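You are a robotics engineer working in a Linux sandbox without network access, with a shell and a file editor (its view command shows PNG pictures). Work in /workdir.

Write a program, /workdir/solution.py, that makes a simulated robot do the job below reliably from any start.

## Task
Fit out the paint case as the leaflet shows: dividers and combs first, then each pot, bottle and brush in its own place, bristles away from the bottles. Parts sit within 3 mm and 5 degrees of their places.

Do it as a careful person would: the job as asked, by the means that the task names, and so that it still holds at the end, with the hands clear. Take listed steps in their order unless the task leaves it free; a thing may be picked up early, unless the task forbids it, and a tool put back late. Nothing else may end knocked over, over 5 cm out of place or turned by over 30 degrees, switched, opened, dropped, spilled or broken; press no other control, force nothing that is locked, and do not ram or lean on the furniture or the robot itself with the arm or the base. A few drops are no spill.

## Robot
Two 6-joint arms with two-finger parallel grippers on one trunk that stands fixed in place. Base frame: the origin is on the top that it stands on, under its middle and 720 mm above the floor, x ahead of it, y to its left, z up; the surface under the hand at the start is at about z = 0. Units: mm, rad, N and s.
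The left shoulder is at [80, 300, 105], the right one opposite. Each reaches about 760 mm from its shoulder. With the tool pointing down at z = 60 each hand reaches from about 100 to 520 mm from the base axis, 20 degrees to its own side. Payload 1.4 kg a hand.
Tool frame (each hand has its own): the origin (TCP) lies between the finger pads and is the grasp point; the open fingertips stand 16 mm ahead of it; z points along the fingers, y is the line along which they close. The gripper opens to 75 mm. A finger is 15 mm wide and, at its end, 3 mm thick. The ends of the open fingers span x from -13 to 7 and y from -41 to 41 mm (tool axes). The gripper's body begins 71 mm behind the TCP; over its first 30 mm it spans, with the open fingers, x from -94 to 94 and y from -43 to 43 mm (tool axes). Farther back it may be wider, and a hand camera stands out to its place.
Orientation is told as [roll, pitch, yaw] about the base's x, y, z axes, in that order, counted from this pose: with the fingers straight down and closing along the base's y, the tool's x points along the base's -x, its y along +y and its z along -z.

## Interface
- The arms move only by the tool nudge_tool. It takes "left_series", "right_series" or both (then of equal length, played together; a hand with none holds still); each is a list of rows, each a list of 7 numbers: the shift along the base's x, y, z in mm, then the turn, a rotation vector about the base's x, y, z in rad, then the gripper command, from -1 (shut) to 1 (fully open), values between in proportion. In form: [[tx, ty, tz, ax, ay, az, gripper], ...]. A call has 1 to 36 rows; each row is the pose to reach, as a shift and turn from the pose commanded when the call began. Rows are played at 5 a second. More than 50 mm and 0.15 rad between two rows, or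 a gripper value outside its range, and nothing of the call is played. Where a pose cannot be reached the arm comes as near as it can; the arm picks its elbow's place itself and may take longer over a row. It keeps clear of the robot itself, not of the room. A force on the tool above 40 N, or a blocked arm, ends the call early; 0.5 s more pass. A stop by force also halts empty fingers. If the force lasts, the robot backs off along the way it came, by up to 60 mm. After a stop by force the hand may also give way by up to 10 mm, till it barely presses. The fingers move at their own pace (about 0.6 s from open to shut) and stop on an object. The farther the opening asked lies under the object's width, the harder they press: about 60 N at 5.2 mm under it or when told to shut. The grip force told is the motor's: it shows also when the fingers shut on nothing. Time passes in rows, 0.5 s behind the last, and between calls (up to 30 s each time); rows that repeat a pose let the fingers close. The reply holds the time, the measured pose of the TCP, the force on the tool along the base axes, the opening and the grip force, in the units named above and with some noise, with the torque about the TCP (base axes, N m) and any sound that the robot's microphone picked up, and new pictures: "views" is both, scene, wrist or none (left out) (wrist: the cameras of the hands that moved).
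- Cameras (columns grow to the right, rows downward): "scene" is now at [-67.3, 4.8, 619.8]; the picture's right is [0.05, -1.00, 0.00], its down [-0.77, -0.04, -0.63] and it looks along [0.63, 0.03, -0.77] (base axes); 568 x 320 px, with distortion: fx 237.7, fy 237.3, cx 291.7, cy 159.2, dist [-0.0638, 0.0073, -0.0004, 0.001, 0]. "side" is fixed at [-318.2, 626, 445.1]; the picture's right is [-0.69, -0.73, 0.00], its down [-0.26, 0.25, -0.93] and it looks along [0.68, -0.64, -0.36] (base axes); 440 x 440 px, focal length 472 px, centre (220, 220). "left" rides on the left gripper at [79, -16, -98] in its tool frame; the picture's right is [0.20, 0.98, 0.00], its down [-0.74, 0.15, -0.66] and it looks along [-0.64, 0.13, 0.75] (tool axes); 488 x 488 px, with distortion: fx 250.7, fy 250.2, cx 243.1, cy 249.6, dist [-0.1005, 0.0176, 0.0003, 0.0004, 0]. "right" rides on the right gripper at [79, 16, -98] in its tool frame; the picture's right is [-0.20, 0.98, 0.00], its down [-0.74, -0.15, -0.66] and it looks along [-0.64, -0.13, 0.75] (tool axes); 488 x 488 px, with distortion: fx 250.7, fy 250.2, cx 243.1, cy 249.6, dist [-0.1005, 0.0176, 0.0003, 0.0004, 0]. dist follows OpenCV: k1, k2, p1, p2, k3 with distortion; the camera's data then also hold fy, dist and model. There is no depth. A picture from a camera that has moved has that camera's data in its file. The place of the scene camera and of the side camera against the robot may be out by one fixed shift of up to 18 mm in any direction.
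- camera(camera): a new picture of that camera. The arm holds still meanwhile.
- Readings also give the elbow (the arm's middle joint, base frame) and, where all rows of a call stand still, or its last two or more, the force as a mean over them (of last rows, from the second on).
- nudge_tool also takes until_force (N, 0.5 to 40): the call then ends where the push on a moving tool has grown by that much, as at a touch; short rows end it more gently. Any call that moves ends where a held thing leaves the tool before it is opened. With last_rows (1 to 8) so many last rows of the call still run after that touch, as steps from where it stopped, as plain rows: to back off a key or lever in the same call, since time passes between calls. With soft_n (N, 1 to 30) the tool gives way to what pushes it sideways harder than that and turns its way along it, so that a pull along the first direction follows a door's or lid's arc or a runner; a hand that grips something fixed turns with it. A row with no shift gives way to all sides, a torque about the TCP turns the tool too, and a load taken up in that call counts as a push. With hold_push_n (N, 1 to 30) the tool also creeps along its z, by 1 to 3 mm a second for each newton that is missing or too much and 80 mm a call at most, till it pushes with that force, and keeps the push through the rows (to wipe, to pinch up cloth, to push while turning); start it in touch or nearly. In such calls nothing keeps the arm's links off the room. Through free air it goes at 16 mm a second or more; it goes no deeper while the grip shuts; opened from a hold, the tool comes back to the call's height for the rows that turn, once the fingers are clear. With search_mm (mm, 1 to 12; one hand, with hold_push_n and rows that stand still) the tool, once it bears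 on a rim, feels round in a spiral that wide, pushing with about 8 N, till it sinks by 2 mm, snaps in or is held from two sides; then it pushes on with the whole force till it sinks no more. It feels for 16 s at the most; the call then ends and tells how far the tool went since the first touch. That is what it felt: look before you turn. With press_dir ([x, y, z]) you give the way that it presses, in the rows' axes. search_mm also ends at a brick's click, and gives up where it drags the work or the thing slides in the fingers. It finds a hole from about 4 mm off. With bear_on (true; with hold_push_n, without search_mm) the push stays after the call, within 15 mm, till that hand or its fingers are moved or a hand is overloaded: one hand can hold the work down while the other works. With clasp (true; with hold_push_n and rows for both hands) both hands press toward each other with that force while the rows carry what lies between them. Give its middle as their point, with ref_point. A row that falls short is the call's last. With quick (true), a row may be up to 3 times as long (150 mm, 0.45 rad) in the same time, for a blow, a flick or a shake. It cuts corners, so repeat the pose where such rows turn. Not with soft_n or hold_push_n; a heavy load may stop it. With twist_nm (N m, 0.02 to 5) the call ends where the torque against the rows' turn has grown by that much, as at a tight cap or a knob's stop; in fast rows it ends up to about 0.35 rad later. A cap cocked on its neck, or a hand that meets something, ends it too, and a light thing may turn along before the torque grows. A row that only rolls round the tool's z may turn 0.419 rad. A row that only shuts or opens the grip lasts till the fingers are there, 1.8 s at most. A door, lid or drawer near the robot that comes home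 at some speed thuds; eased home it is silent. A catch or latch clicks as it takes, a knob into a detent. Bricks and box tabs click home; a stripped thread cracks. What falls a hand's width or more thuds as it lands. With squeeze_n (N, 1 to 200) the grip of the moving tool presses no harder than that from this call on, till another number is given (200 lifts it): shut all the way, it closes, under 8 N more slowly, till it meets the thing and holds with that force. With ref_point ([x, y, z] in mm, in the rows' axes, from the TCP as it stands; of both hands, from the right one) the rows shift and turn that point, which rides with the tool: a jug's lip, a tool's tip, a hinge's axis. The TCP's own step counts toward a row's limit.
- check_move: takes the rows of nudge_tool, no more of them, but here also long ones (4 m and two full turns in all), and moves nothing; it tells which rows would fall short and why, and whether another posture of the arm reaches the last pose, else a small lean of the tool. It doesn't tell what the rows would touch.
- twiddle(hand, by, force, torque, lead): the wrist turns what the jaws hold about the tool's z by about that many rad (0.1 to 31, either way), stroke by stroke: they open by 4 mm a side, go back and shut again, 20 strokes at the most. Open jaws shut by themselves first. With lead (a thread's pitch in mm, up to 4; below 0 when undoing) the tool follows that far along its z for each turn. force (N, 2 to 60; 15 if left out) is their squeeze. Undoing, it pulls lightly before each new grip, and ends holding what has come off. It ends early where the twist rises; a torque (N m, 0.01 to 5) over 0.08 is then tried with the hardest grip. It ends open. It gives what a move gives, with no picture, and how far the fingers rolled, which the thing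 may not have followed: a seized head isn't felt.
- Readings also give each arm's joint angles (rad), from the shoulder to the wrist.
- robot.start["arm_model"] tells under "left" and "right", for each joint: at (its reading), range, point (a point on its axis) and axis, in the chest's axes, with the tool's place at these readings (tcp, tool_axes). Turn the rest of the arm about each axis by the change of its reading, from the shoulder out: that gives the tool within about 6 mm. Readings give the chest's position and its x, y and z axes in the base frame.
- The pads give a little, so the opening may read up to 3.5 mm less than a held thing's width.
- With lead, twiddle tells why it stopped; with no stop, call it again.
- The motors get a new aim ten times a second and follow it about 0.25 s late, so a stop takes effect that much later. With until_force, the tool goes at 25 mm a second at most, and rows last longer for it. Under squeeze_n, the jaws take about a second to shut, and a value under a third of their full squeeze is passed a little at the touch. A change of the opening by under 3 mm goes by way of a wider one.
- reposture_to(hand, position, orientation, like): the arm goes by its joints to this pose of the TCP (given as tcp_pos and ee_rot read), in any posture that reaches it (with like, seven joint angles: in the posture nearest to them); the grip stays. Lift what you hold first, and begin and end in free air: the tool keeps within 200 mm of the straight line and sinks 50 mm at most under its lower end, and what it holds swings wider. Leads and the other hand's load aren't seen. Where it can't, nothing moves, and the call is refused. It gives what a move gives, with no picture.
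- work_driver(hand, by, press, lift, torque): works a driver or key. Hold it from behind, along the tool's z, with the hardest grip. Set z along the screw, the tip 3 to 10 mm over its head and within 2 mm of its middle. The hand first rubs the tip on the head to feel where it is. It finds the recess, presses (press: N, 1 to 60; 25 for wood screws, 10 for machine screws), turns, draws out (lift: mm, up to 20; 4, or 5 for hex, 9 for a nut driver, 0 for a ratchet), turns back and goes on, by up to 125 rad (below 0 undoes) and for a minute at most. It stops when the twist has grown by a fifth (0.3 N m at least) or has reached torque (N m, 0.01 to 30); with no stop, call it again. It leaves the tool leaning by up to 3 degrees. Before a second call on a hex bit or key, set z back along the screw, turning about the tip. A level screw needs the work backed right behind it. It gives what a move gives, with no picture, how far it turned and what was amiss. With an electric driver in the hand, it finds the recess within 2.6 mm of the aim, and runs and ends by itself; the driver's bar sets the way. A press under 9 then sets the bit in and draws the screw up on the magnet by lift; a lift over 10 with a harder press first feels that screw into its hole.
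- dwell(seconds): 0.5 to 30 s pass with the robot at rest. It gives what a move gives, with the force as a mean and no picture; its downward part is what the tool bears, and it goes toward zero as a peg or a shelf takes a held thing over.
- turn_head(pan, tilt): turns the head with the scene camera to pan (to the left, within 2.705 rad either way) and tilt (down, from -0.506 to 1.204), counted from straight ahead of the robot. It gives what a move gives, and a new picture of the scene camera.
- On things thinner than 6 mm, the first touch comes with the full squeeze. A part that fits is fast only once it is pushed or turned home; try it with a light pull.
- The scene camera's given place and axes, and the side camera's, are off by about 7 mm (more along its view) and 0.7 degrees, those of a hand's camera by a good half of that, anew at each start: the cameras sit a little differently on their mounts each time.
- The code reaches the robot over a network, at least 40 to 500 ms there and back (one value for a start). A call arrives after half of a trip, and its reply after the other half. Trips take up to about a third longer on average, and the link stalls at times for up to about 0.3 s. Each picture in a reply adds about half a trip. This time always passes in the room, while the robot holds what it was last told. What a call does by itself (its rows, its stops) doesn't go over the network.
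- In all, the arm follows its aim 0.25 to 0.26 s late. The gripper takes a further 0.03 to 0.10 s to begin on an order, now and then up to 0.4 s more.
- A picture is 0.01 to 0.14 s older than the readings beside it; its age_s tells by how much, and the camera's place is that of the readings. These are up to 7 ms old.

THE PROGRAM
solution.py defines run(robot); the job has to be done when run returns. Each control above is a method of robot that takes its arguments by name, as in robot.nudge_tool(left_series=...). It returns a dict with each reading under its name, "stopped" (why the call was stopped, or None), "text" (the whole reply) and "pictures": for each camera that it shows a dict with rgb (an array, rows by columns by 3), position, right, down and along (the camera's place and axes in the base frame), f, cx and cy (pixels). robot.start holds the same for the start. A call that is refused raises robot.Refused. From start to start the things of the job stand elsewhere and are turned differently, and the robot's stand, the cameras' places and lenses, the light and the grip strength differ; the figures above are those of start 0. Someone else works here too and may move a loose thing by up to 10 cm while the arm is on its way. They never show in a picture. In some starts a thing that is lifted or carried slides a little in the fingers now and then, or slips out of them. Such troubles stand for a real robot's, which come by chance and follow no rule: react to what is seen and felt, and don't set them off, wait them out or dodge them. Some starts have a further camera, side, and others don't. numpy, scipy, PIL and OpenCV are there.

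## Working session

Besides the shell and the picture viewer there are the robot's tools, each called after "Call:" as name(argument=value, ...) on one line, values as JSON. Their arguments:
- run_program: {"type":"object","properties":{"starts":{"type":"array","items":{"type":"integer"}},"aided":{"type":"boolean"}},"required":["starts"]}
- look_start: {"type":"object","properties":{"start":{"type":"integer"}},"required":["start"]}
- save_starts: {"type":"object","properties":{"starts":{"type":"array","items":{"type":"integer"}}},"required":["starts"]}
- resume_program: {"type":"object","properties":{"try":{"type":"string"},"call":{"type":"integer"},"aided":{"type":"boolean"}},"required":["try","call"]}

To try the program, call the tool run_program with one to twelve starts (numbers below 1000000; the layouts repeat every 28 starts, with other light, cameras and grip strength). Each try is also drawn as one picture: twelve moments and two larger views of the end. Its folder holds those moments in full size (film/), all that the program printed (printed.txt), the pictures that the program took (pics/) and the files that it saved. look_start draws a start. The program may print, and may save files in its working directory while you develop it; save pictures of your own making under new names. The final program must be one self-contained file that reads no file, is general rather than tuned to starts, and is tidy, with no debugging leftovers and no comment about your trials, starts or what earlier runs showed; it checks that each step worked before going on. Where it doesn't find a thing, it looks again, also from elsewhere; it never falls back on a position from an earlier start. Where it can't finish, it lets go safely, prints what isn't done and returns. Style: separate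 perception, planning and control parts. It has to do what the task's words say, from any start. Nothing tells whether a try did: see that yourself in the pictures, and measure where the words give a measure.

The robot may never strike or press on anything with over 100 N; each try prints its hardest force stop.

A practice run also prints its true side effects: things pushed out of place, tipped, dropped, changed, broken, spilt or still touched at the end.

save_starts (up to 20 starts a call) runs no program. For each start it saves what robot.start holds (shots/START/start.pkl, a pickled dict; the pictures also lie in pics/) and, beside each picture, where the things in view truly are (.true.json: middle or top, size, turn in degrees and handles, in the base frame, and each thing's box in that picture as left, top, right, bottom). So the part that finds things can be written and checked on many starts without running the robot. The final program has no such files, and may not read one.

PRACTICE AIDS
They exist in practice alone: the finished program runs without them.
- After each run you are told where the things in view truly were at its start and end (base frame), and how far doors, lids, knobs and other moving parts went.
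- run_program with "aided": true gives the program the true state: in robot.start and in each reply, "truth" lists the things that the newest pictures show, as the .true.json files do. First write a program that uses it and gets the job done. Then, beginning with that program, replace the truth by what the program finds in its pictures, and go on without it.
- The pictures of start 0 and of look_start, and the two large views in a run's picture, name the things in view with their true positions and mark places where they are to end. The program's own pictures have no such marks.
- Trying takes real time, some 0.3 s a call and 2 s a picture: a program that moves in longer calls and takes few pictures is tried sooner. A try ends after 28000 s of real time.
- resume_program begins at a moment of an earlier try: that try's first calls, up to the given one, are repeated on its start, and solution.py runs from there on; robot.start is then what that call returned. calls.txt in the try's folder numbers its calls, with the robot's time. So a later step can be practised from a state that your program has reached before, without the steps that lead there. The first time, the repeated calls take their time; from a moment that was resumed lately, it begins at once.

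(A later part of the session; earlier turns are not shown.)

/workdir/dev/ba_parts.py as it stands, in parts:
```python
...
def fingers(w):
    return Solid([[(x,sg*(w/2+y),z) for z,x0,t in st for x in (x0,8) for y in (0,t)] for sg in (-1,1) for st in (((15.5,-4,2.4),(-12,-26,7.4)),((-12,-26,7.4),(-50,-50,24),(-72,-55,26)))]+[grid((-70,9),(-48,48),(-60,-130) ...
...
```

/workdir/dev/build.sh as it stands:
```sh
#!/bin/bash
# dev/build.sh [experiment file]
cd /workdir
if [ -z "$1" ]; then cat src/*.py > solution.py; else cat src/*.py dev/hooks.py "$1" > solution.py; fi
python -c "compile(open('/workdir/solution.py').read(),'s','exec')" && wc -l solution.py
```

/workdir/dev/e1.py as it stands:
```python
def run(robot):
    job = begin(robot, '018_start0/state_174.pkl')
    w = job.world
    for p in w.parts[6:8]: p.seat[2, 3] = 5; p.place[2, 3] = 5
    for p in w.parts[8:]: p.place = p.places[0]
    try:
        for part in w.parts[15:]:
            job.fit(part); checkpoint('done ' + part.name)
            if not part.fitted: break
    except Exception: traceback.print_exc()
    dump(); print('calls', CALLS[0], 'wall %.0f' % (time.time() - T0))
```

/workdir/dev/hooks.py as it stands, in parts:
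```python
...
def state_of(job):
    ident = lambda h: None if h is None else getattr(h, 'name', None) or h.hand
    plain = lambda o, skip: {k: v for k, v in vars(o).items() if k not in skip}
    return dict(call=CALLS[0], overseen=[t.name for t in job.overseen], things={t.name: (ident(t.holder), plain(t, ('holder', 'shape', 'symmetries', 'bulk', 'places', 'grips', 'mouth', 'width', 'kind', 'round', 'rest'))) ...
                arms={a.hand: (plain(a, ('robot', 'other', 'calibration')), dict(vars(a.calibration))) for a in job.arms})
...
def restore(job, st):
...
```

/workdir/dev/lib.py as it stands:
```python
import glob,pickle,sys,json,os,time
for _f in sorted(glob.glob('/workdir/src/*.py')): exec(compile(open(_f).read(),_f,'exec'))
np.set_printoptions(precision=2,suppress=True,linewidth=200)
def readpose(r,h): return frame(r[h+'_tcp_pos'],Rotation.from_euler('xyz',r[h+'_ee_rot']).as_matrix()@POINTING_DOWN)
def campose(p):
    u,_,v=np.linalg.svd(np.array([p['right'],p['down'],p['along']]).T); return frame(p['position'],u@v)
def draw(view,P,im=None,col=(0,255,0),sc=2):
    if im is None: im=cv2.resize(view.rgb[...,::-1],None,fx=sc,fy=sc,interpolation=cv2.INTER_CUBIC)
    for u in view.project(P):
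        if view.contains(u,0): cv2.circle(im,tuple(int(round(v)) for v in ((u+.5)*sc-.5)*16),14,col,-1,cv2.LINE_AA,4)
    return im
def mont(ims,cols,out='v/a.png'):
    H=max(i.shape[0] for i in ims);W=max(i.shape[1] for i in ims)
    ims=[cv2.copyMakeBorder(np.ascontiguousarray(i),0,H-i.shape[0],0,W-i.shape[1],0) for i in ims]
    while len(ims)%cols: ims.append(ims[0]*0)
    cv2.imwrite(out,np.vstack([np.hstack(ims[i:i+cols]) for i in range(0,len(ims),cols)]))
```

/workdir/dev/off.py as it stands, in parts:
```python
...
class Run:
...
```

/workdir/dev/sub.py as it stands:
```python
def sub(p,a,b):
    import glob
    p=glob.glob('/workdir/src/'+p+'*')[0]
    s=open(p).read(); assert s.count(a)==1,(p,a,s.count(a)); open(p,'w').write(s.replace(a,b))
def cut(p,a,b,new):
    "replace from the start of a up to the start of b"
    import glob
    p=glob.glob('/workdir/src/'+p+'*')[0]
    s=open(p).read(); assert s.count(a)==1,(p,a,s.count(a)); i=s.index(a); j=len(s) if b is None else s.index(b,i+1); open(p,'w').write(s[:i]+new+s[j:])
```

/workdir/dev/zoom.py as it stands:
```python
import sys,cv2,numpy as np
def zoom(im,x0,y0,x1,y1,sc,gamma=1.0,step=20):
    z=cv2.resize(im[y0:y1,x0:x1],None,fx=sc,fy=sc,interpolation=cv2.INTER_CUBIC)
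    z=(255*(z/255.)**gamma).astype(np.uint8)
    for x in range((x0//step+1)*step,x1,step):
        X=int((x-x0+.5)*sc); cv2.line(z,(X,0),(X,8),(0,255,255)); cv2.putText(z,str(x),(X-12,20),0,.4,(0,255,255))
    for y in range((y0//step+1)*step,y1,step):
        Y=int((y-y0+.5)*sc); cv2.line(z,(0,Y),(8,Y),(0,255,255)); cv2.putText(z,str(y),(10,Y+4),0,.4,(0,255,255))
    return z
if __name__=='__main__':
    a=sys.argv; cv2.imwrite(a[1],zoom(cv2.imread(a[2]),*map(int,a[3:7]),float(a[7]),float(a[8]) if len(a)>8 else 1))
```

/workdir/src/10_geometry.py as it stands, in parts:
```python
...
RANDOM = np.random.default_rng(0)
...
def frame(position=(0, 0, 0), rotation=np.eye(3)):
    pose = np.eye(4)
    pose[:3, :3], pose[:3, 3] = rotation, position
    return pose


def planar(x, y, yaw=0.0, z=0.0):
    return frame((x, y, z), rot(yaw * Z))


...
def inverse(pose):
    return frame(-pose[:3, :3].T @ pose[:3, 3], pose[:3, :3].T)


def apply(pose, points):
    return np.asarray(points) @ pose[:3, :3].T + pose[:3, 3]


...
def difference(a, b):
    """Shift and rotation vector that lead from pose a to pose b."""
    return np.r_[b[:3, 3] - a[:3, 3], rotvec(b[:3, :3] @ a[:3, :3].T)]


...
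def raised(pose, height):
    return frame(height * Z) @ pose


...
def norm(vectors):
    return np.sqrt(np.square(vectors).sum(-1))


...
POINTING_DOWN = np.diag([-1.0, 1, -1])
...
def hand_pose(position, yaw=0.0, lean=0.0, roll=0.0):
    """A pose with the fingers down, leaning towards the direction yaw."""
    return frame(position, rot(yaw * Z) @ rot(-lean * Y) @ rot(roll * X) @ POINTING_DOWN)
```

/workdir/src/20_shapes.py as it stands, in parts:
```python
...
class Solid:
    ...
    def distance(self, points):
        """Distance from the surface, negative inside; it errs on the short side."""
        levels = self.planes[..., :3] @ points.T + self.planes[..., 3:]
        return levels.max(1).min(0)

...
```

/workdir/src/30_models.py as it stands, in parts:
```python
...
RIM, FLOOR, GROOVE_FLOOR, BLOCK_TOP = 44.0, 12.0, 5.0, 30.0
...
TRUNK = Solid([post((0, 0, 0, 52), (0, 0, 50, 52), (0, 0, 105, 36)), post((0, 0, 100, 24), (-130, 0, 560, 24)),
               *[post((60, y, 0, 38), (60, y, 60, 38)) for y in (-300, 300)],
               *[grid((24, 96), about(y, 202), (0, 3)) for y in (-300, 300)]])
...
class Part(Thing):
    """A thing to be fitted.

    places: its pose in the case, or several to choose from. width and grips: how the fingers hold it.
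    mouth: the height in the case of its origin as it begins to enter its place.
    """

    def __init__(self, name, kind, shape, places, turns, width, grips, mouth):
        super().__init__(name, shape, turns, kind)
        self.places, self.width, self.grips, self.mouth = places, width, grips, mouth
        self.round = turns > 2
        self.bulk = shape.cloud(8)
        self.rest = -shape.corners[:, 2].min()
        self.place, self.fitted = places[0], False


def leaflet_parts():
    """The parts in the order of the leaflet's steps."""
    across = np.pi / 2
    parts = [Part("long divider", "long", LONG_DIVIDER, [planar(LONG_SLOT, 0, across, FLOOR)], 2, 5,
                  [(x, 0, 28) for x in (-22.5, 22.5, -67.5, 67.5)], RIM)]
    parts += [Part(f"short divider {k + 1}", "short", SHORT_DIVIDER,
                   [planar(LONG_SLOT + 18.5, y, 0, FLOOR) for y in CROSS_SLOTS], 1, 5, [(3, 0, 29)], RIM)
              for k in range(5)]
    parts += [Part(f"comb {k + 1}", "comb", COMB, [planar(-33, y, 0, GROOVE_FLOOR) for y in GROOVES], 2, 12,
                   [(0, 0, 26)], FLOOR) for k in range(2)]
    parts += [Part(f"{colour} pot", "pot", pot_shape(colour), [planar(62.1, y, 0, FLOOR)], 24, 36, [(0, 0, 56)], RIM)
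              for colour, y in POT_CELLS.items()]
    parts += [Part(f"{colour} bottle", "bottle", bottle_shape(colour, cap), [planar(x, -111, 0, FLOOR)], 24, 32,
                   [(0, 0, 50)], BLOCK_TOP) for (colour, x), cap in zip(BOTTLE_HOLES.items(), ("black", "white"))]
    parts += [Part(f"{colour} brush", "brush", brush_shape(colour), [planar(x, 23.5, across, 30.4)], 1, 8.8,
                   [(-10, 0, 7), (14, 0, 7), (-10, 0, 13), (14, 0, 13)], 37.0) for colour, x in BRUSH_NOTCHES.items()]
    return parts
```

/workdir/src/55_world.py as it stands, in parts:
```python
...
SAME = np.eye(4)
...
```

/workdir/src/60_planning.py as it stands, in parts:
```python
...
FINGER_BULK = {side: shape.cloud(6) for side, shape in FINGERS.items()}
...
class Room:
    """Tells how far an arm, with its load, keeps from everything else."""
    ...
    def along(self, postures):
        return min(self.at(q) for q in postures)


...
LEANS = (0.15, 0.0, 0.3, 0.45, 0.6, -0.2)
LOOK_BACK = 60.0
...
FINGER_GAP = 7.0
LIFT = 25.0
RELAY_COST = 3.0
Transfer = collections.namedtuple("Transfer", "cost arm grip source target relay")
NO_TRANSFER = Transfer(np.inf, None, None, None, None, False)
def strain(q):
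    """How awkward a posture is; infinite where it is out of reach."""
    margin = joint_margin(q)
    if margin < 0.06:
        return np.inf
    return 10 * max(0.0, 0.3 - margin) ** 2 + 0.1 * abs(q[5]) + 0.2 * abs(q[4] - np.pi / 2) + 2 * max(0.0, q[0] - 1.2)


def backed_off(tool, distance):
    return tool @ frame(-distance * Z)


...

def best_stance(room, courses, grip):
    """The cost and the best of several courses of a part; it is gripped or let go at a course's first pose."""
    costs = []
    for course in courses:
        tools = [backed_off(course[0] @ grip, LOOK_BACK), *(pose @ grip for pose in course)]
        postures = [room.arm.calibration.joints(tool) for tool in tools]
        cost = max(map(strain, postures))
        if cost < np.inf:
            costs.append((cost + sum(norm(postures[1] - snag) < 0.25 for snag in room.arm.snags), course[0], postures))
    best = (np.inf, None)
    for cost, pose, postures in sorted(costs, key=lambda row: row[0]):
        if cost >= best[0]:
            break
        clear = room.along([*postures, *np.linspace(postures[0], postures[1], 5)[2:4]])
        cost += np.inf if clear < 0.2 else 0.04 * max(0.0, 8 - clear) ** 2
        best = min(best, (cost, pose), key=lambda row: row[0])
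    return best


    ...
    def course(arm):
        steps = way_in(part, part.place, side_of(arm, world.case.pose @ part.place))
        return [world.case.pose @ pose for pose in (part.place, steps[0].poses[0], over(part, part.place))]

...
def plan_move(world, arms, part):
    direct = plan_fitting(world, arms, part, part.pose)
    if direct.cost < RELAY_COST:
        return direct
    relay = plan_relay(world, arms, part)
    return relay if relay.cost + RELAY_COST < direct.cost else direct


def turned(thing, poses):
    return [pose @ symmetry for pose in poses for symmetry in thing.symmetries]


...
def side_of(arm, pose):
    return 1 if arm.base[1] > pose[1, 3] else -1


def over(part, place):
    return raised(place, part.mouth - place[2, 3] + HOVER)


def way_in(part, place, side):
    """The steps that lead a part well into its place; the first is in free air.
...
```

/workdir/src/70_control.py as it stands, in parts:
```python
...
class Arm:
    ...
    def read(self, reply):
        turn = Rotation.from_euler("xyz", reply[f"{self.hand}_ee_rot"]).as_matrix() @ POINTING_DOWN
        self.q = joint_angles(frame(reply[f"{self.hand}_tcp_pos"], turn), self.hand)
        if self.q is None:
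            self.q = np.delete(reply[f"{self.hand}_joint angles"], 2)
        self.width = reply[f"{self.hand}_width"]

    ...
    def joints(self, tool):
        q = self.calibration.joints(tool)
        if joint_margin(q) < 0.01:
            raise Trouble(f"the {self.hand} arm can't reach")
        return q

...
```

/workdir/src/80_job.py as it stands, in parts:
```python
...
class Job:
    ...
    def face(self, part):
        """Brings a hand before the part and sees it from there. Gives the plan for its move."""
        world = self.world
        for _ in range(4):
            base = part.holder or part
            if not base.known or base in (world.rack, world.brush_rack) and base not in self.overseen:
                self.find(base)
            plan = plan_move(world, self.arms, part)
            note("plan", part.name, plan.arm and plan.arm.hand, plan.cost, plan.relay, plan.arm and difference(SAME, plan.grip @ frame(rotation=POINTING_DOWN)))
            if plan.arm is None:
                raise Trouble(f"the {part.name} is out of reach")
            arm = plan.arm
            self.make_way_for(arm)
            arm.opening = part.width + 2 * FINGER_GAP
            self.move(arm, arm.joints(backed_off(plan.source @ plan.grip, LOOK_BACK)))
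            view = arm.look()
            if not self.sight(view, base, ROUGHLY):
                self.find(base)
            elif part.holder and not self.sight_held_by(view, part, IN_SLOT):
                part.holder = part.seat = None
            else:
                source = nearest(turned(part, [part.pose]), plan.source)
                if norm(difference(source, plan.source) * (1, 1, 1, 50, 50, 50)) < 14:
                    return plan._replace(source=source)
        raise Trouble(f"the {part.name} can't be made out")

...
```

View /workdir/v/a.png

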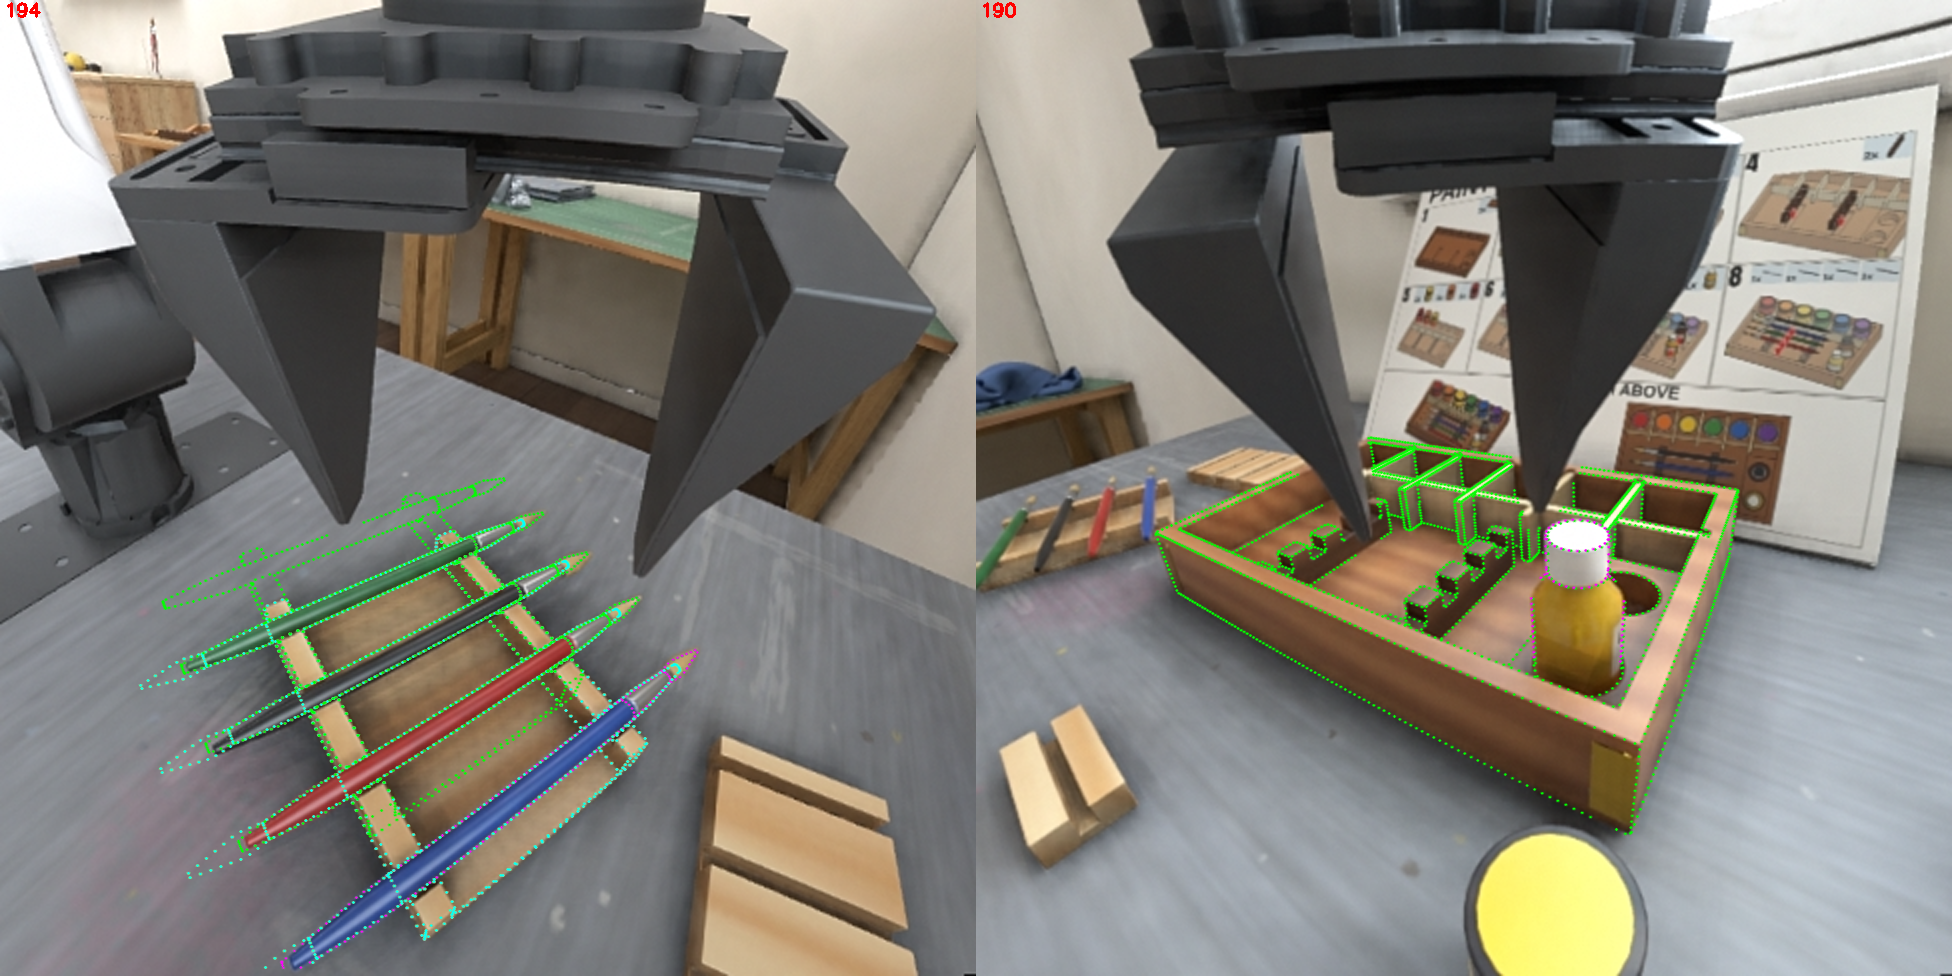

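```bash
cd /workdir && python - <<'E'
exec(open('dev/sub.py').read())
sub('30','[(-10, 0, 7), (14, 0, 7), (-10, 0, 13), (14, 0, 13)], 37.0)','{(-10, 0, 8): 0, (14, 0, 8): 0.2, (-10, 0, 13): 2.5}, 37.0)')
sub('30','[(x, 0, 28) for x in (-22.5, 22.5, -67.5, 67.5)], RIM)','{(x, 0, 28): 0.3 * (abs(x) > 45) for x in (-22.5, 22.5, -67.5, 67.5)}, RIM)')
sub('30','[(3, 0, 29)]','{(3, 0, 29): 0}'); sub('30','[(0, 0, 26)]','{(0, 0, 26): 0}'); sub('30','[(0, 0, 56)]','{(0, 0, 56): 0}'); sub('30','[(0, 0, 50)]','{(0, 0, 50): 0}')
sub('30','''width and grips: how the fingers hold it.
''','''width: between the fingers.
    grips: the points at which it may be gripped, with their costs.
''')
cut('60','def best_stance(','def turned(','''def grips_of(part):
    """The ways to grip a part: their costs, and the tool's pose in the part's frame."""
    return [(cost + 2 * (lean - LEANS[0]) ** 2, hand_pose(point, yaw, lean))
            for point, cost in part.grips.items() for yaw in (0, np.pi)[:2 - part.round] for lean in LEANS]


def best_stance(room, part, course, grip):
    """The cost and the best turn of a course of a part, which is gripped or let go at the course's first pose."""
    costs = []
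    for symmetry in part.symmetries:
        tools = [pose @ symmetry @ grip for pose in course]
        if strain(room.arm.calibration.joints(tools[0])) < np.inf:
            postures = [room.arm.calibration.joints(tool) for tool in (backed_off(tools[0], LOOK_BACK), *tools)]
            cost = max(map(strain, postures)) + sum(norm(postures[1] - snag) < 0.25 for snag in room.arm.snags)
            costs.append((cost, course[0] @ symmetry, postures))
    best = (np.inf, None)
    for cost, pose, postures in sorted(costs, key=lambda row: row[0]):
        if cost >= best[0]:
            break
        clear = room.along([*postures, *np.linspace(postures[0], postures[1], 5)[2:4]])
        cost += np.inf if clear < 0.2 else 0.04 * max(0.0, 8 - clear) ** 2
        best = min(best, (cost, pose), key=lambda row: row[0])
    return best


class MovePlanner:
    """Chooses the arm, the grip and the stances that bring a part to its place, or to a spot on the way."""

    def __init__(self, world, arms, part):
        self.world, self.part = world, part
        self.rooms = {arm: Room(world, arm, part.width + 2 * FINGER_GAP, without=[part]) for arm in arms}
        self.ways = sorted(((cost, arm, grip) for arm in arms for cost, grip in grips_of(part)), key=lambda way: way[0])

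    def standing(self, arm, grip, pose):
        return best_stance(self.rooms[arm], self.part, [pose, raised(pose, LIFT)], grip)

    def fitting(self, arm, grip):
        part, case = self.part, self.world.case.pose
        entry = way_in(part, part.place, side_of(arm, case @ part.place))[0].poses[0]
        return best_stance(self.rooms[arm], part, [case @ pose for pose in (part.place, entry, over(part, part.place))], grip)

    def direct(self):
        best = NO_TRANSFER
        for cost, arm, grip in self.ways:
            taking, source = self.standing(arm, grip, self.part.pose) if cost < best.cost else (np.inf, None)
            if cost + taking < best.cost:
                leaving, target = self.fitting(arm, grip)
                if cost + taking + leaving < best.cost:
                    best = Transfer(cost + taking + leaving, arm, grip, source, target, False)
        return best

    def relay(self):
        """A transfer to a free spot on the table from which the part can be fitted."""
        part = self.part
        ways = [way for way in self.ways if apply(way[2], FINGER_BULK[1])[:, 2].min() + part.rest > 0.3]

        def fittest(stance):
            rated = [(cost + own, arm, grip, pose) for cost, arm, grip in ways for own, pose in [stance(arm, grip)]]
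            return sorted((way for way in rated if way[0] < np.inf), key=lambda way: way[0])[:5]

        def rough(spot, cost, arm, grip, _):
            facing = planar(*spot[:2, 3], np.arctan2(*(spot[:3, 3] - arm.base)[1::-1])) if part.round else spot
            return cost + min(strain(arm.calibration.joints(raised(facing @ turn @ grip, 50))) for turn in turns)

        givers, takers = fittest(lambda arm, grip: self.standing(arm, grip, part.pose)), fittest(self.fitting)
        if not givers or not takers:
            return NO_TRANSFER
        turns = part.symmetries[:2 if part.turns == 2 else 1]
        spots = sorted(free_spots(self.world, part, 150),
                       key=lambda spot: sum(min(rough(spot, *way) for way in group) for group in (givers, takers)))
        best = NO_TRANSFER
        for spot in spots[:6]:
            onward = min(cost + self.standing(arm, grip, spot)[0] for cost, arm, grip, _ in takers)
            for cost, arm, grip, source in givers:
                leaving, target = self.standing(arm, grip, spot) if cost + onward < best.cost else (np.inf, None)
                if cost + leaving + onward < best.cost:
                    best = Transfer(cost + leaving + onward, arm, grip, source, target, True)
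        return best

    def best(self):
        direct = self.direct()
        relay = NO_TRANSFER if direct.cost < RELAY_COST + 1 else self.relay()
        return relay if relay.cost + RELAY_COST < direct.cost else direct


def free_spots(world, part, count):
    """Poses on the table in which the part would stand well clear of all else."""
    solids = [(shape, inverse(pose)) for shape, pose in [*world.solids([part]), (TRUNK, SAME)]]
    spots = []
    for x, y, yaw in RANDOM.uniform((120, -330, -np.pi), (500, 480, np.pi), (8 * count, 3)):
        pose = planar(x, y, yaw, part.rest)
        bulk = apply(pose, part.bulk[::max(1, len(part.bulk) // 30)])
        if len(spots) < count and all(shape.distance(apply(back, bulk)).min() > 35 for shape, back in solids):
            spots.append(pose)
    return spots


''')
sub('80','plan_move(world, self.arms, part)','MovePlanner(world, self.arms, part).best()')
E
cat > dev/t5.py <<'E'
exec(open('dev/off.py').read())
r=Run('022'); job=r.job; restore(job,r.dir+'/state_194.pkl'); w=job.world
for part in w.parts[8:10]+w.parts[16:]:
    part.place=part.places[0]; m=MovePlanner(w,job.arms,part)
    for f in (m.direct,m.relay):
        t=time.time();p=f(); print(part.name,'%.2f'%p.cost,p.arm and (p.arm.hand,difference(SAME,p.grip@frame(rotation=POINTING_DOWN)),'%.2f %.2f'%(p.source[2,1],p.target[2,1]),p.target[:3,3]),'%.1fs'%(time.time()-t))
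E
export OMP_NUM_THREADS=1 OPENBLAS_NUM_THREADS=1; python dev/t5.py; python dev/show.py 022 7 1 194:230:230:130p
```

```text
red pot inf None 0.8s
red pot 0.31 ('right', array([ 0.  ,  0.  , 56.  ,  0.  , -0.15,  0.  ]), '0.00 0.00', array([217.81, -61.37,   0.  ])) 2.3s
orange pot inf None 0.7s
orange pot 0.18 ('right', array([ 0.  ,  0.  , 56.  ,  0.  , -0.15,  0.  ]), '0.00 0.00', array([232.72, -68.74,   0.  ])) 2.2s
black brush 1.07 ('left', array([-10.  ,   0.  ,   8.  ,   0.  ,   0.  ,   3.14]), '0.01 -0.39', array([387.36,  31.7 ,  30.33])) 1.3s
black brush 8.02 ('left', array([-10.  ,   0.  ,  13.  ,   0.  ,   0.  ,   3.14]), '0.01 0.00', array([216.5 , 460.07,   5.1 ])) 3.7s
blue brush 0.35 ('left', array([-10.  ,   0.  ,   8.  ,   0.  ,   0.  ,   3.14]), '0.01 -0.20', array([363.37,  30.85,  30.35])) 0.7s
blue brush 8.40 ('left', array([-10.  ,   0.  ,  13.  ,   0.  ,   0.  ,   3.14]), '0.01 0.00', array([262.49, 479.  ,   4.4 ])) 2.7s
green brush 0.58 ('left', array([-10.  ,   0.  ,   8.  ,   0.  ,   0.  ,   3.14]), '0.01 -0.20', array([339.39,  30.  ,  30.37])) 1.3s
green brush 8.54 ('left', array([-10.,   0.,  13.,   0.,   0.,   0.]), '0.01 0.00', array([401.09, 476.95,   4.4 ])) 3.4s
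red brush 3.32 ('left', array([-10.  ,   0.  ,   8.  ,   0.24,  -0.  ,   3.13]), '0.01 0.20', array([315.4 ,  29.14,  30.38])) 1.9s
red brush 10.85 ('left', array([-10.  ,   0.  ,  13.  ,   0.  ,   0.  ,   3.14]), '0.01 0.00', array([242.03, 470.83,   4.4 ])) 3.2s
```

View /workdir/v/a.png

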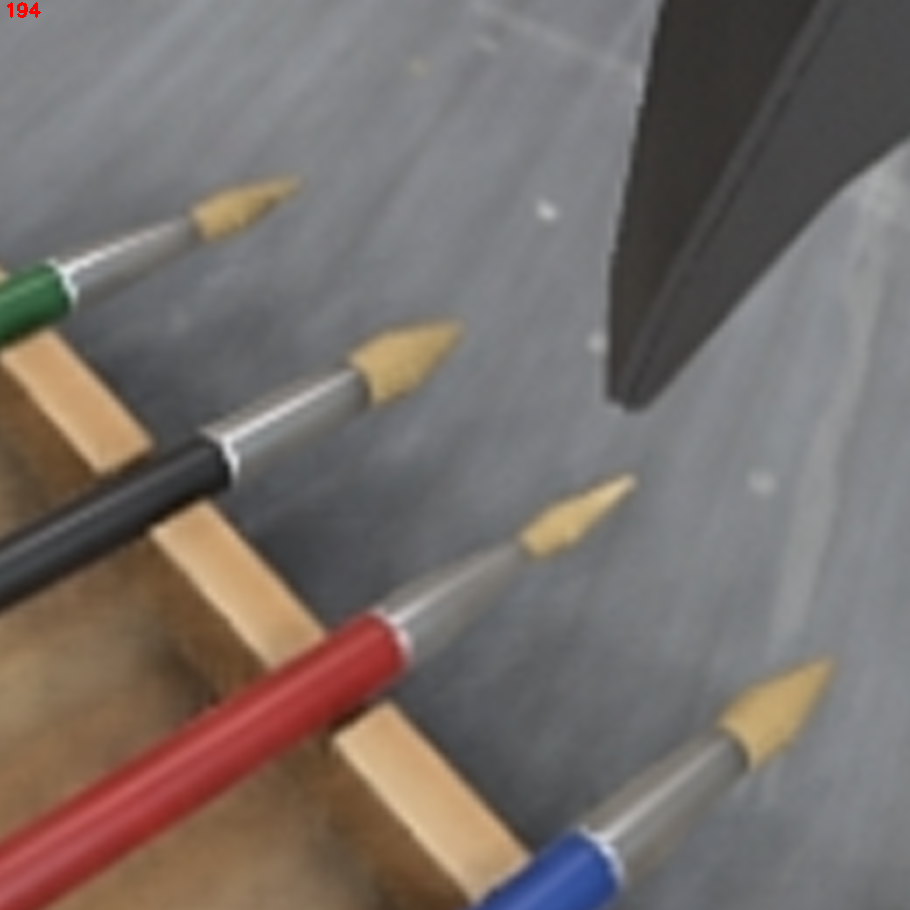

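```bash
cd /workdir && sed -i 's/w.parts\[15:\]/w.parts[16:]/' dev/e1.py; sed -i "s/'kind', 'round', 'rest'/'kind', 'round', 'rest', 'turns'/" dev/hooks.py; dev/build.sh dev/e1.py
```

```text
1892 solution.py
```

Call:
resume_program(try="018_start0", call=174, aided=true)

```text
start 0: the program ran to its end; ended at 555 s after 81 calls; force stops 0; side effects: none; picture: runs/023_start0/film.png
truly, at the start (base frame, mm): wooden paint case middle [383.0, 7.0, 22.0], turned -88.0 degrees; long divider middle [189.0, 43.0, 20.0], turned -93.0 degrees; short divider middle [426.0, 330.0, 20.0], turned -84.0 degrees; short divider middle [430.0, 294.0, 20.0], turned -84.0 degrees; short divider middle [434.0, 258.0, 20.0], turned -84.0 degrees; short divider middle [438.0, 222.0, 20.0], turned -84.0 degrees; short divider middle [443.0, 187.0, 20.0], turned -84.0 degrees; brush comb middle [111.0, 72.0, 15.0], turned -2.0 degrees; brush comb middle [112.0, -105.0, 15.0], turned 3.0 degrees; red paint pot middle [178.0, -274.0, 28.0], turned -89.0 degrees; orange paint pot middle [167.0, -374.0, 28.0], turned 99.0 degrees; yellow paint pot middle [239.0, -142.0, 28.0], turned 76.0 degrees; green paint pot middle [427.0, -404.0, 28.0], turned 171.0 degrees; blue paint pot middle [126.0, -194.0, 28.0], turned 4.0 degrees; purple paint pot middle [345.0, -276.0, 28.0], turned -94.0 degrees; oil bottle middle [436.0, -216.0, 37.0], turned 24.0 degrees
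truly, at the end (base frame, mm): wooden paint case middle [383.0, 7.0, 22.0], turned -88.0 degrees; long divider middle [420.0, 8.0, 27.0], turned -88.0 degrees; short divider middle [436.0, 99.0, 27.0], turned -88.0 degrees; short divider middle [437.0, 54.0, 27.0], turned -88.0 degrees; short divider middle [439.0, 9.0, 27.0], turned -88.0 degrees; short divider middle [440.0, -36.0, 27.0], turned -88.0 degrees; short divider middle [441.0, -81.0, 27.0], turned -88.0 degrees; brush comb middle [352.0, -28.0, 20.0], turned 92.0 degrees; brush comb middle [348.0, 67.0, 20.0], turned 92.0 degrees; red paint pot middle [178.0, -274.0, 28.0], turned -89.0 degrees; orange paint pot middle [167.0, -374.0, 28.0], turned 99.0 degrees; yellow paint pot middle [239.0, -142.0, 28.0], turned 76.0 degrees; green paint pot middle [427.0, -404.0, 28.0], turned 171.0 degrees; blue paint pot middle [126.0, -194.0, 28.0], turned 4.0 degrees; purple paint pot middle [345.0, -276.0, 28.0], turned -94.0 degrees; oil bottle middle [436.0, -216.0, 37.0], turned 24.0 degrees
red brush: the red brush isn't in its place
calls 255 wall 251
```

```bash
cd /workdir; cat runs/023*/log.txt | cut -c1-190
```

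```text
177   locate ['brush rack'] e0.69 c0.85 s1.93 sh1.00 [ 4.04  2.1  -0.49  0.63  0.21 -0.36] 0.9s
177   locate ['brush rack'] e0.69 c0.87 s1.93 sh1.00 [-0.06 -2.29 -0.46  0.59  0.2   2.27] 0.6s
177   locate ['brush rack'] e0.68 c0.78 s1.80 sh1.00 [ 0.07  2.99 -0.36 -0.5  -0.25  2.29] 0.5s
177   locate ['brush rack'] e0.47 c0.62 s1.28 sh0.95 [ 0.45 16.87 -0.16 -0.03  0.4   2.58] 0.5s
177   locate ['brush rack'] e0.49 c0.62 s1.30 sh0.94 [ -0.48 -14.79   0.13   0.56   0.24   2.27] 0.6s
177 brushes (18, -54, 54, -18) [0.69 0.57 1.2  0.72 1.44 0.64 0.74 0.73 0.73 0.67 0.74 1.48 0.75 1.42 0.73 0.75] [np.float64(1.0), np.float64(1.0), np.float64(1.0), np.float64(1.0)]
177 plan black brush left 1.07 False [-10.     0.     8.     0.     0.     3.14]
182   locate ['brush rack'] e0.77 c0.73 s1.80 sh0.94 [-0.66 -0.68 -1.75  0.69  0.36 -0.23] 0.8s
182   locate ['black brush'] e0.96 c0.40 s1.42 sh0.88 [ 2.79 -1.78  0.2  -0.   -0.01  0.18] 0.2s
183 at grip [ 0.92 -0.16  0.91  0.02 -0.12 -0.07]
184 width 7.50 [ 0.93 -0.25  0.99 -0.01 -0.3  -0.07]
187   locate ['black brush'] e0.82 c0.66 s1.13 sh0.32 [-1.08 -0.29  0.   -0.   -0.   -0.1 ] 0.3s
187   locate ['black brush'] e0.88 c0.55 s1.04 sh0.32 [-0.58 -0.12  3.22  0.    0.94  0.05] 0.2s
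187   locate ['case'] e0.92 c0.53 s1.48 sh0.64 [-1.04 -1.79 -0.01 -0.29 -0.33 -0.15] 0.9s
187 checkpoint lined up black brush wall 47
188   over [ 0.77 -0.32  1.29]
189   step 0 [-0.08 -1.13  2.83] slack 3.50 [-0.42 -0.42  0.1 ]
190   home 0.49 [-0.09  0.03  0.48 -0.25 -0.42  0.16]
194   locate ['case'] e0.90 c0.68 s1.59 sh0.75 [-0.11 -0.78  1.53 -0.44 -0.38 -0.04] 1.1s
194   locate ['black brush'] e0.92 c0.54 s1.42 sh0.64 [ 0.28  0.25  0.28 -0.   -0.24  0.39] 0.3s
194 inspected black brush [-0.33  0.28  0.16  0.07 -0.    0.45]
194 checkpoint done black brush wall 63
194 plan blue brush left 0.83 False [-10.     0.     8.     0.     0.     3.14]
196   locate ['brush rack'] e0.83 c0.87 s2.00 sh0.94 [ 0.19 -2.63 -1.3  -0.06  0.22  0.31] 0.7s
196   locate ['blue brush'] e0.95 c0.79 s1.83 sh0.80 [ 2.69  0.01 -0.11  0.   -0.07 -0.07] 0.2s
197 at grip [-0.48  0.17  0.13  0.04 -0.13 -0.02]
198 width 7.50 [-0.28  0.27  0.13  0.04 -0.13 -0.02]
201   locate ['blue brush'] e0.81 c0.77 s1.24 sh0.31 [ 0.27 -0.17  0.    0.    0.    0.14] 0.3s
201   locate ['blue brush'] e0.84 c0.72 s1.24 sh0.33 [-0.34  0.01  0.98  0.   -0.65 -0.  ] 0.2s
201   locate ['case'] e0.90 c0.63 s1.60 sh0.69 [-0.16  0.87  0.09 -0.3  -0.35 -0.04] 1.2s
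201 checkpoint lined up blue brush wall 84
204   over [-0.78  1.92 -0.2 ]
205   step 0 [ 0.44 -0.52  1.77] slack 3.50 [-0.33 -0.35  0.05]
206   home 0.82 [ 0.56  0.04  0.81 -0.16 -0.41 -0.07]
210   locate ['case'] e0.87 c0.67 s1.57 sh0.81 [ 0.36 -0.46  1.39 -0.44 -0.2  -0.17] 0.9s
210   locate ['blue brush'] e0.95 c0.89 s1.78 sh0.62 [-0.88 -0.69  1.19 -0.   -0.27  0.19] 0.2s
210 inspected blue brush [ 0.44 -0.88  1.3   0.23 -0.    0.24]
210 checkpoint done blue brush wall 109
210 plan green brush left 1.02 False [-10.     0.     8.     0.     0.     3.14]
212   locate ['brush rack'] e0.82 c0.91 s2.04 sh0.93 [ 0.01  0.77 -0.92  0.19  0.33  0.08] 0.7s
212   locate ['green brush'] e0.79 c0.84 s1.56 sh0.55 [-1.22  0.07 -0.16 -0.01 -0.03 -0.75] 0.2s
214 at grip [-0.57  0.32 -0.39  0.13  0.03 -0.04]
215 width 7.70 [-0.77  0.23 -0.39  0.13  0.03 -0.04]
218   locate ['green brush'] e0.80 c0.92 s1.31 sh0.26 [ 4.26 -0.21  0.   -0.   -0.    0.09] 0.3s
218   locate ['green brush'] e0.80 c0.83 s1.25 sh0.26 [ 2.4  -0.17  1.11  0.    4.66  0.08] 0.3s
218   locate ['case'] e0.90 c0.63 s1.53 sh0.71 [-0.44  0.36  0.52 -0.25 -0.41  0.11] 1.4s
218 checkpoint lined up green brush wall 134
220   over [ 0.08 -0.9  -0.6 ]
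221   step 0 [-0.1   0.35  1.18] slack 3.50 [-0.01 -0.12  0.05]
222   home -0.05 [ 0.29 -0.76 -0.1  -0.24 -0.23  0.05]
226   locate ['case'] e0.84 c0.65 s1.54 sh0.84 [ 0.38 -0.59  1.4  -0.53 -0.27 -0.1 ] 1.2s
226   locate ['green brush'] e0.89 c0.79 s1.65 sh0.71 [-1.01 -0.69  0.36  0.    0.39  0.02] 0.2s
226 inspected green brush [ 0.61 -1.01  0.49 -0.38  0.   -0.05]
226 checkpoint done green brush wall 157
226 plan red brush left 3.29 False [-10.     0.     8.     0.24  -0.     3.13]
228   locate ['brush rack'] e0.86 c0.91 s2.05 sh0.94 [-1.44  1.8  -1.91  0.15  0.42 -0.62] 0.7s
228   locate ['red brush'] e0.85 c0.74 s1.66 sh0.73 [ 3.15 -0.11  0.09  0.   -0.07  0.22] 0.3s
229 at grip [-0.21 -0.15 -0.42  0.03 -0.17 -0.05]
230 width 7.70 [-0.62 -0.24 -0.5   0.09 -0.07 -0.07]
233   locate ['red brush'] e0.66 c0.92 s1.26 sh0.30 [ 0.29 -0.2   0.   -0.   -0.   -0.13] 0.3s
233   locate ['red brush'] e0.73 c0.92 s1.26 sh0.28 [-0.47 -0.06 -1.13 -0.    1.4  -0.04] 0.3s
233   locate ['case'] e0.80 c0.59 s1.41 sh0.63 [-1.79  0.65 -0.28 -0.35 -0.1   0.22] 1.5s
233 checkpoint lined up red brush wall 181
234   over [ 0.63  1.07 -0.81]
235   step 0 [ 0.41 -0.99  2.35] slack 3.50 [-0.25 -0.16  0.05]
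236   home 0.89 [ 0.76 -1.83  0.83 -0.25 -0.28 -0.05]
240   locate ['case'] e0.82 c0.65 s1.50 sh0.75 [ 0.38 -0.29  0.76 -0.35 -0.21 -0.1 ] 1.2s
240   locate ['red brush'] e0.95 c0.91 s1.70 sh0.67 [-2.61 -0.02  0.33 -0.   -0.24  0.14] 0.2s
240 inspected red brush [ 0.09 -2.61  0.32  0.26 -0.    0.09]
240 TROUBLE red brush the red brush isn't in its place
240 plan red brush left 4.77 False [-10.     0.     8.     0.47  -0.     3.11]
242   locate ['case'] e0.80 c0.61 s1.55 sh0.76 [ 1.16  1.29 -0.22 -0.52 -0.05  0.34] 1.3s
242   locate ['red brush'] e0.84 c0.97 s1.94 sh0.90 [ 0.15  0.18  0.71 -0.    0.29 -0.05] 0.2s
243 at grip [-1.5   0.44  1.23  0.17  0.25 -0.28]
244 width 7.60 [-0.5  -0.16  1.19 -0.1   0.02 -0.15]
247   locate ['red brush'] e0.59 c0.87 s1.22 sh0.34 [-1.12 -0.09  0.   -0.   -0.   -0.06] 0.3s
247   locate ['red brush'] e0.67 c0.91 s1.32 sh0.34 [-0.69  0.15 -0.22  0.   -1.36 -0.01] 0.2s
247   locate ['case'] e0.81 c0.57 s1.40 sh0.61 [ 0.02 -0.22  0.44 -0.41 -0.14 -0.03] 1.3s
247 checkpoint lined up red brush wall 230
249   over [-0.14  0.64  0.18]
250   step 0 [-0.12 -1.2   1.41] slack 3.50 [-0.2   0.05  0.11]
251   home 0.54 [ 0.43 -0.77  0.51 -0.2  -0.05  0.03]
255   locate ['case'] e0.80 c0.63 s1.50 sh0.77 [-0.86 -0.92  0.45 -0.42 -0.01 -0.21] 1.3s
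255   locate ['red brush'] e0.88 c0.88 s1.64 sh0.64 [-0.14 -0.93  1.22 -0.    0.08  0.1 ] 0.3s
255 inspected red brush [ 1.15 -0.14  1.01 -0.06 -0.    0.11]
255 checkpoint done red brush wall 251
```

```bash
cd /workdir && python dev/show.py 023 1.5 2 218 226 212 255
```

```text
(no output)
```

View /workdir/v/a.png

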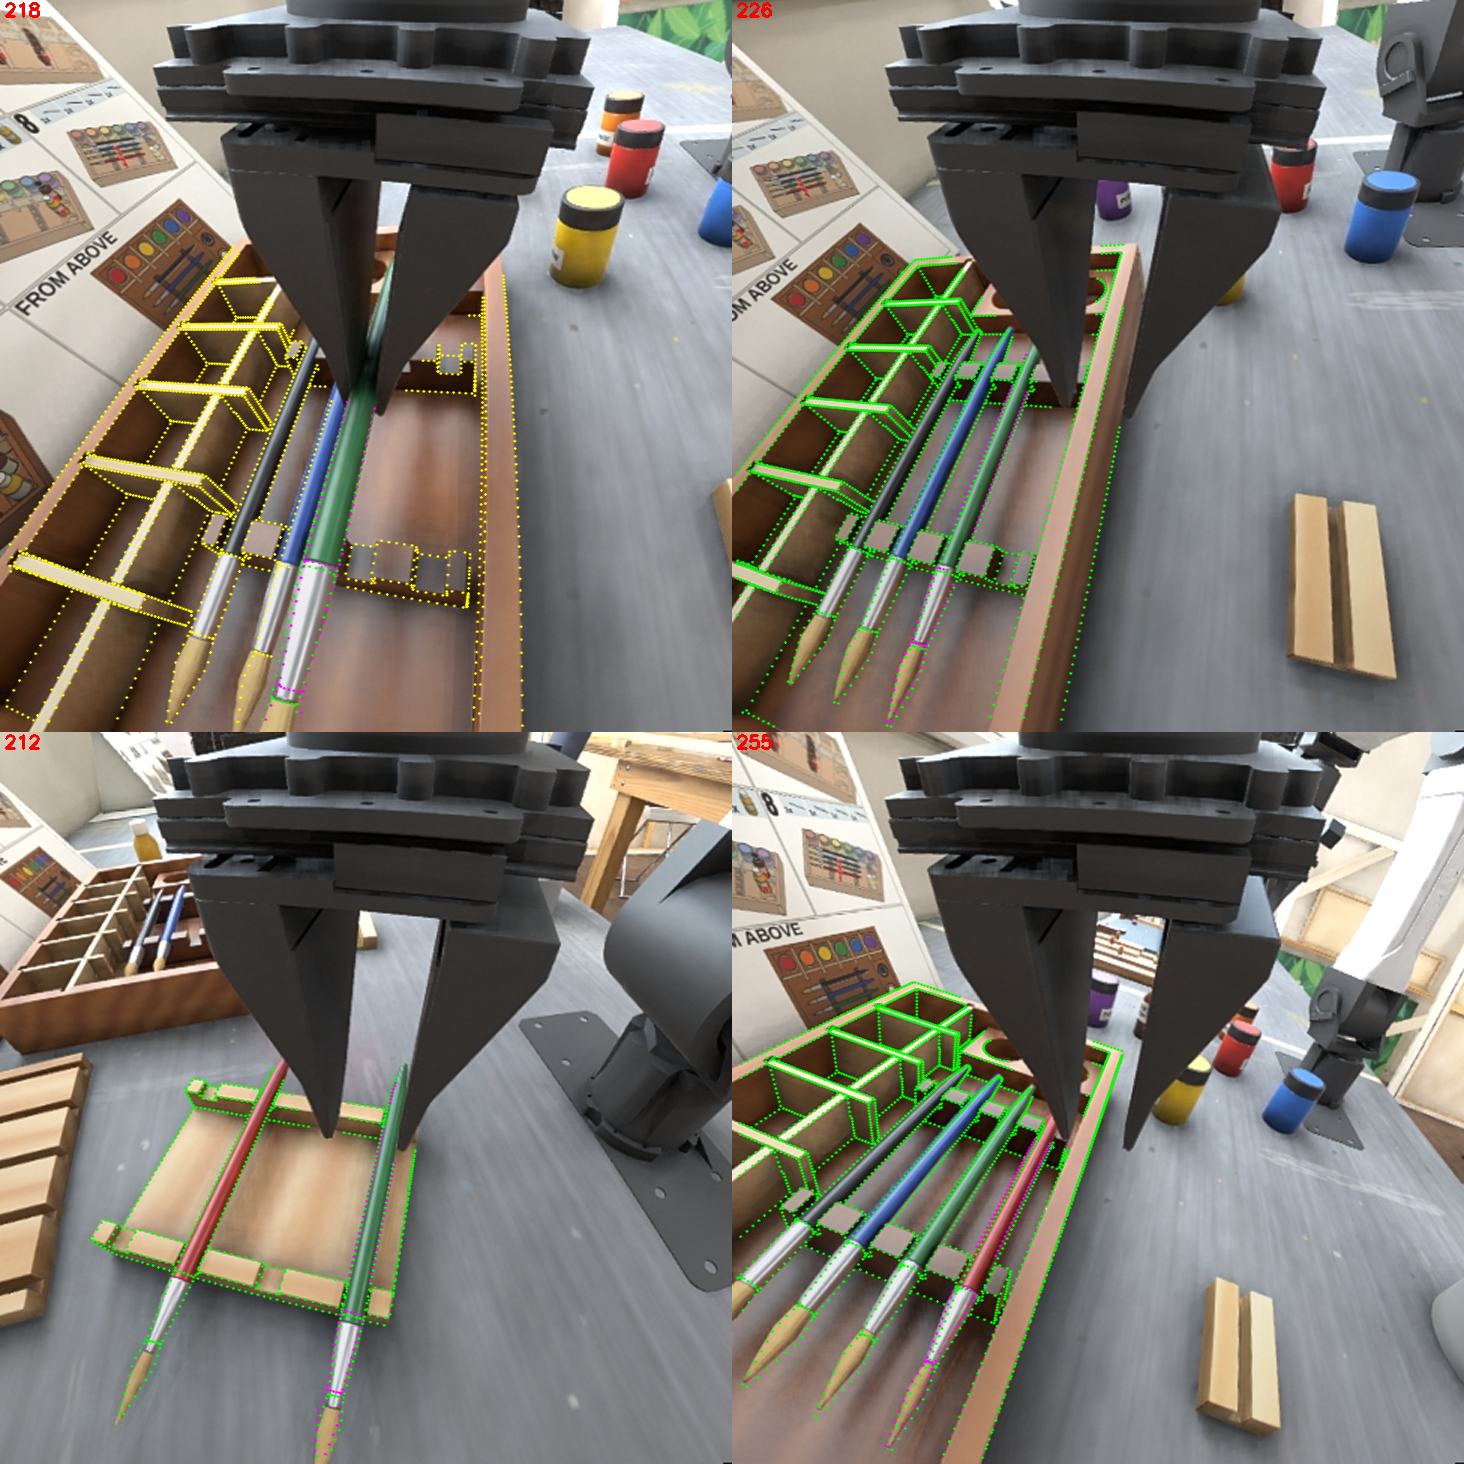

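```bash
cd /workdir && cat dev/leaf.py | head -30; ls runs/; ls *.png 2>/dev/null
```

```text
import sys; sys.path.insert(0,'dev')
from vis import *
import json
from zoom import zoom
def rect(f,S=4.0):
    p=json.load(open(f+'.json')); p['rgb']=cv2.imread(f+'.png')[...,::-1].copy(); v=View(p,np.eye(4))
    hsv=cv2.cvtColor(p['rgb'],cv2.COLOR_RGB2HSV)
    m=((hsv[...,1]>70)|(hsv[...,2]<70)).astype(np.uint8); m[215:]=0
    m=cv2.morphologyEx(m,cv2.MORPH_CLOSE,np.ones((3,3))); m=cv2.morphologyEx(m,cv2.MORPH_OPEN,np.ones((5,5)))
    cs=cv2.findContours(m,cv2.RETR_EXTERNAL,cv2.CHAIN_APPROX_NONE)[0]
    c=min([c for c in cs if cv2.contourArea(c)>3000],key=lambda c:np.linalg.norm(c[:,0].mean(0)-[240,130]))[:,0].astype(float)
    u=v.rays(c)[:,:2]; q=np.array([u[(u@d).argmax()] for d in ([1,1],[-1,1],[-1,-1],[1,-1])])
    lines=[]
    for a,b in zip(q,np.roll(q,-1,0)):
        t=np.linspace(.08,.92,60)[:,None]; P=np.c_[a+(b-a)*t,np.ones(60)]; D=np.tile(np.r_[b-a,0],(60,1))
        uv,n,_=normals(v,P,D*.1); off,st=v.edges(uv,n,3); e=v.rays(uv+n*off[:,None])[:,:2]
        l=cv2.fitLine(e.astype(np.float32),cv2.DIST_HUBER,.001,1e-4,1e-4).ravel(); lines.append(np.cross([l[2],l[3],1],[l[2]+l[0],l[3]+l[1],1]))
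    q=np.array([np.cross(lines[i-1],lines[i]) for i in range(4)]); q=q[:,:2]/q[:,2:]
    H=cv2.getPerspectiveTransform(np.float32([[-145,-95],[145,-95],[145,95],[-145,95]]),q.astype(np.float32))
    X,Y=np.meshgrid(np.arange(-155,155,1/S),np.arange(-105,105,1/S)); uv=v.proj_cam(np.stack([X,Y,X*0+1],-1)@H.T).astype(np.float32)
    return cv2.remap(p['rgb'][...,::-1],uv[...,0],uv[...,1],cv2.INTER_CUBIC).astype(np.float32)
if __name__=='__main__':
    ims=[rect(f'runs/006_start0/pics/{n}_right') for n in (130,132,133)]
    im=np.mean(ims,0); im=im+1.0*(im-cv2.GaussianBlur(im,(0,0),5)); im=(255*np.clip(im/200,0,1)**.75).astype(np.uint8)
    np.save('dev/leaf.npy',im)
    for y in range(-140,141,20): X=int((155-y)*4); cv2.line(im,(X,0),(X,30),(0,0,255)); cv2.putText(im,str(y),(X+2,14),0,.45,(0,0,255))
    for x in range(-80,81,20): Y=int((105-x)*4); cv2.line(im,(0,Y),(35,Y),(0,0,255)); cv2.putText(im,str(x),(0,Y-3),0,.45,(0,0,255))
    cv2.imwrite('v/a.png',im)
002_start1
004_start0
005_start0
005_start12
005_start25
006_start0
007_start0
008_start0
008_start12
009_start0
009_start1
009_start10
009_start11
009_start2
009_start3
009_start4
009_start5
009_start6
009_start7
009_start8
009_start9
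010_start0
011_start0
012_start0
013_start0
014_start0
015_start0
016_start0
017_start0
018_start0
019_start0
020_start0
021_start0
022_start0
023_start0
```

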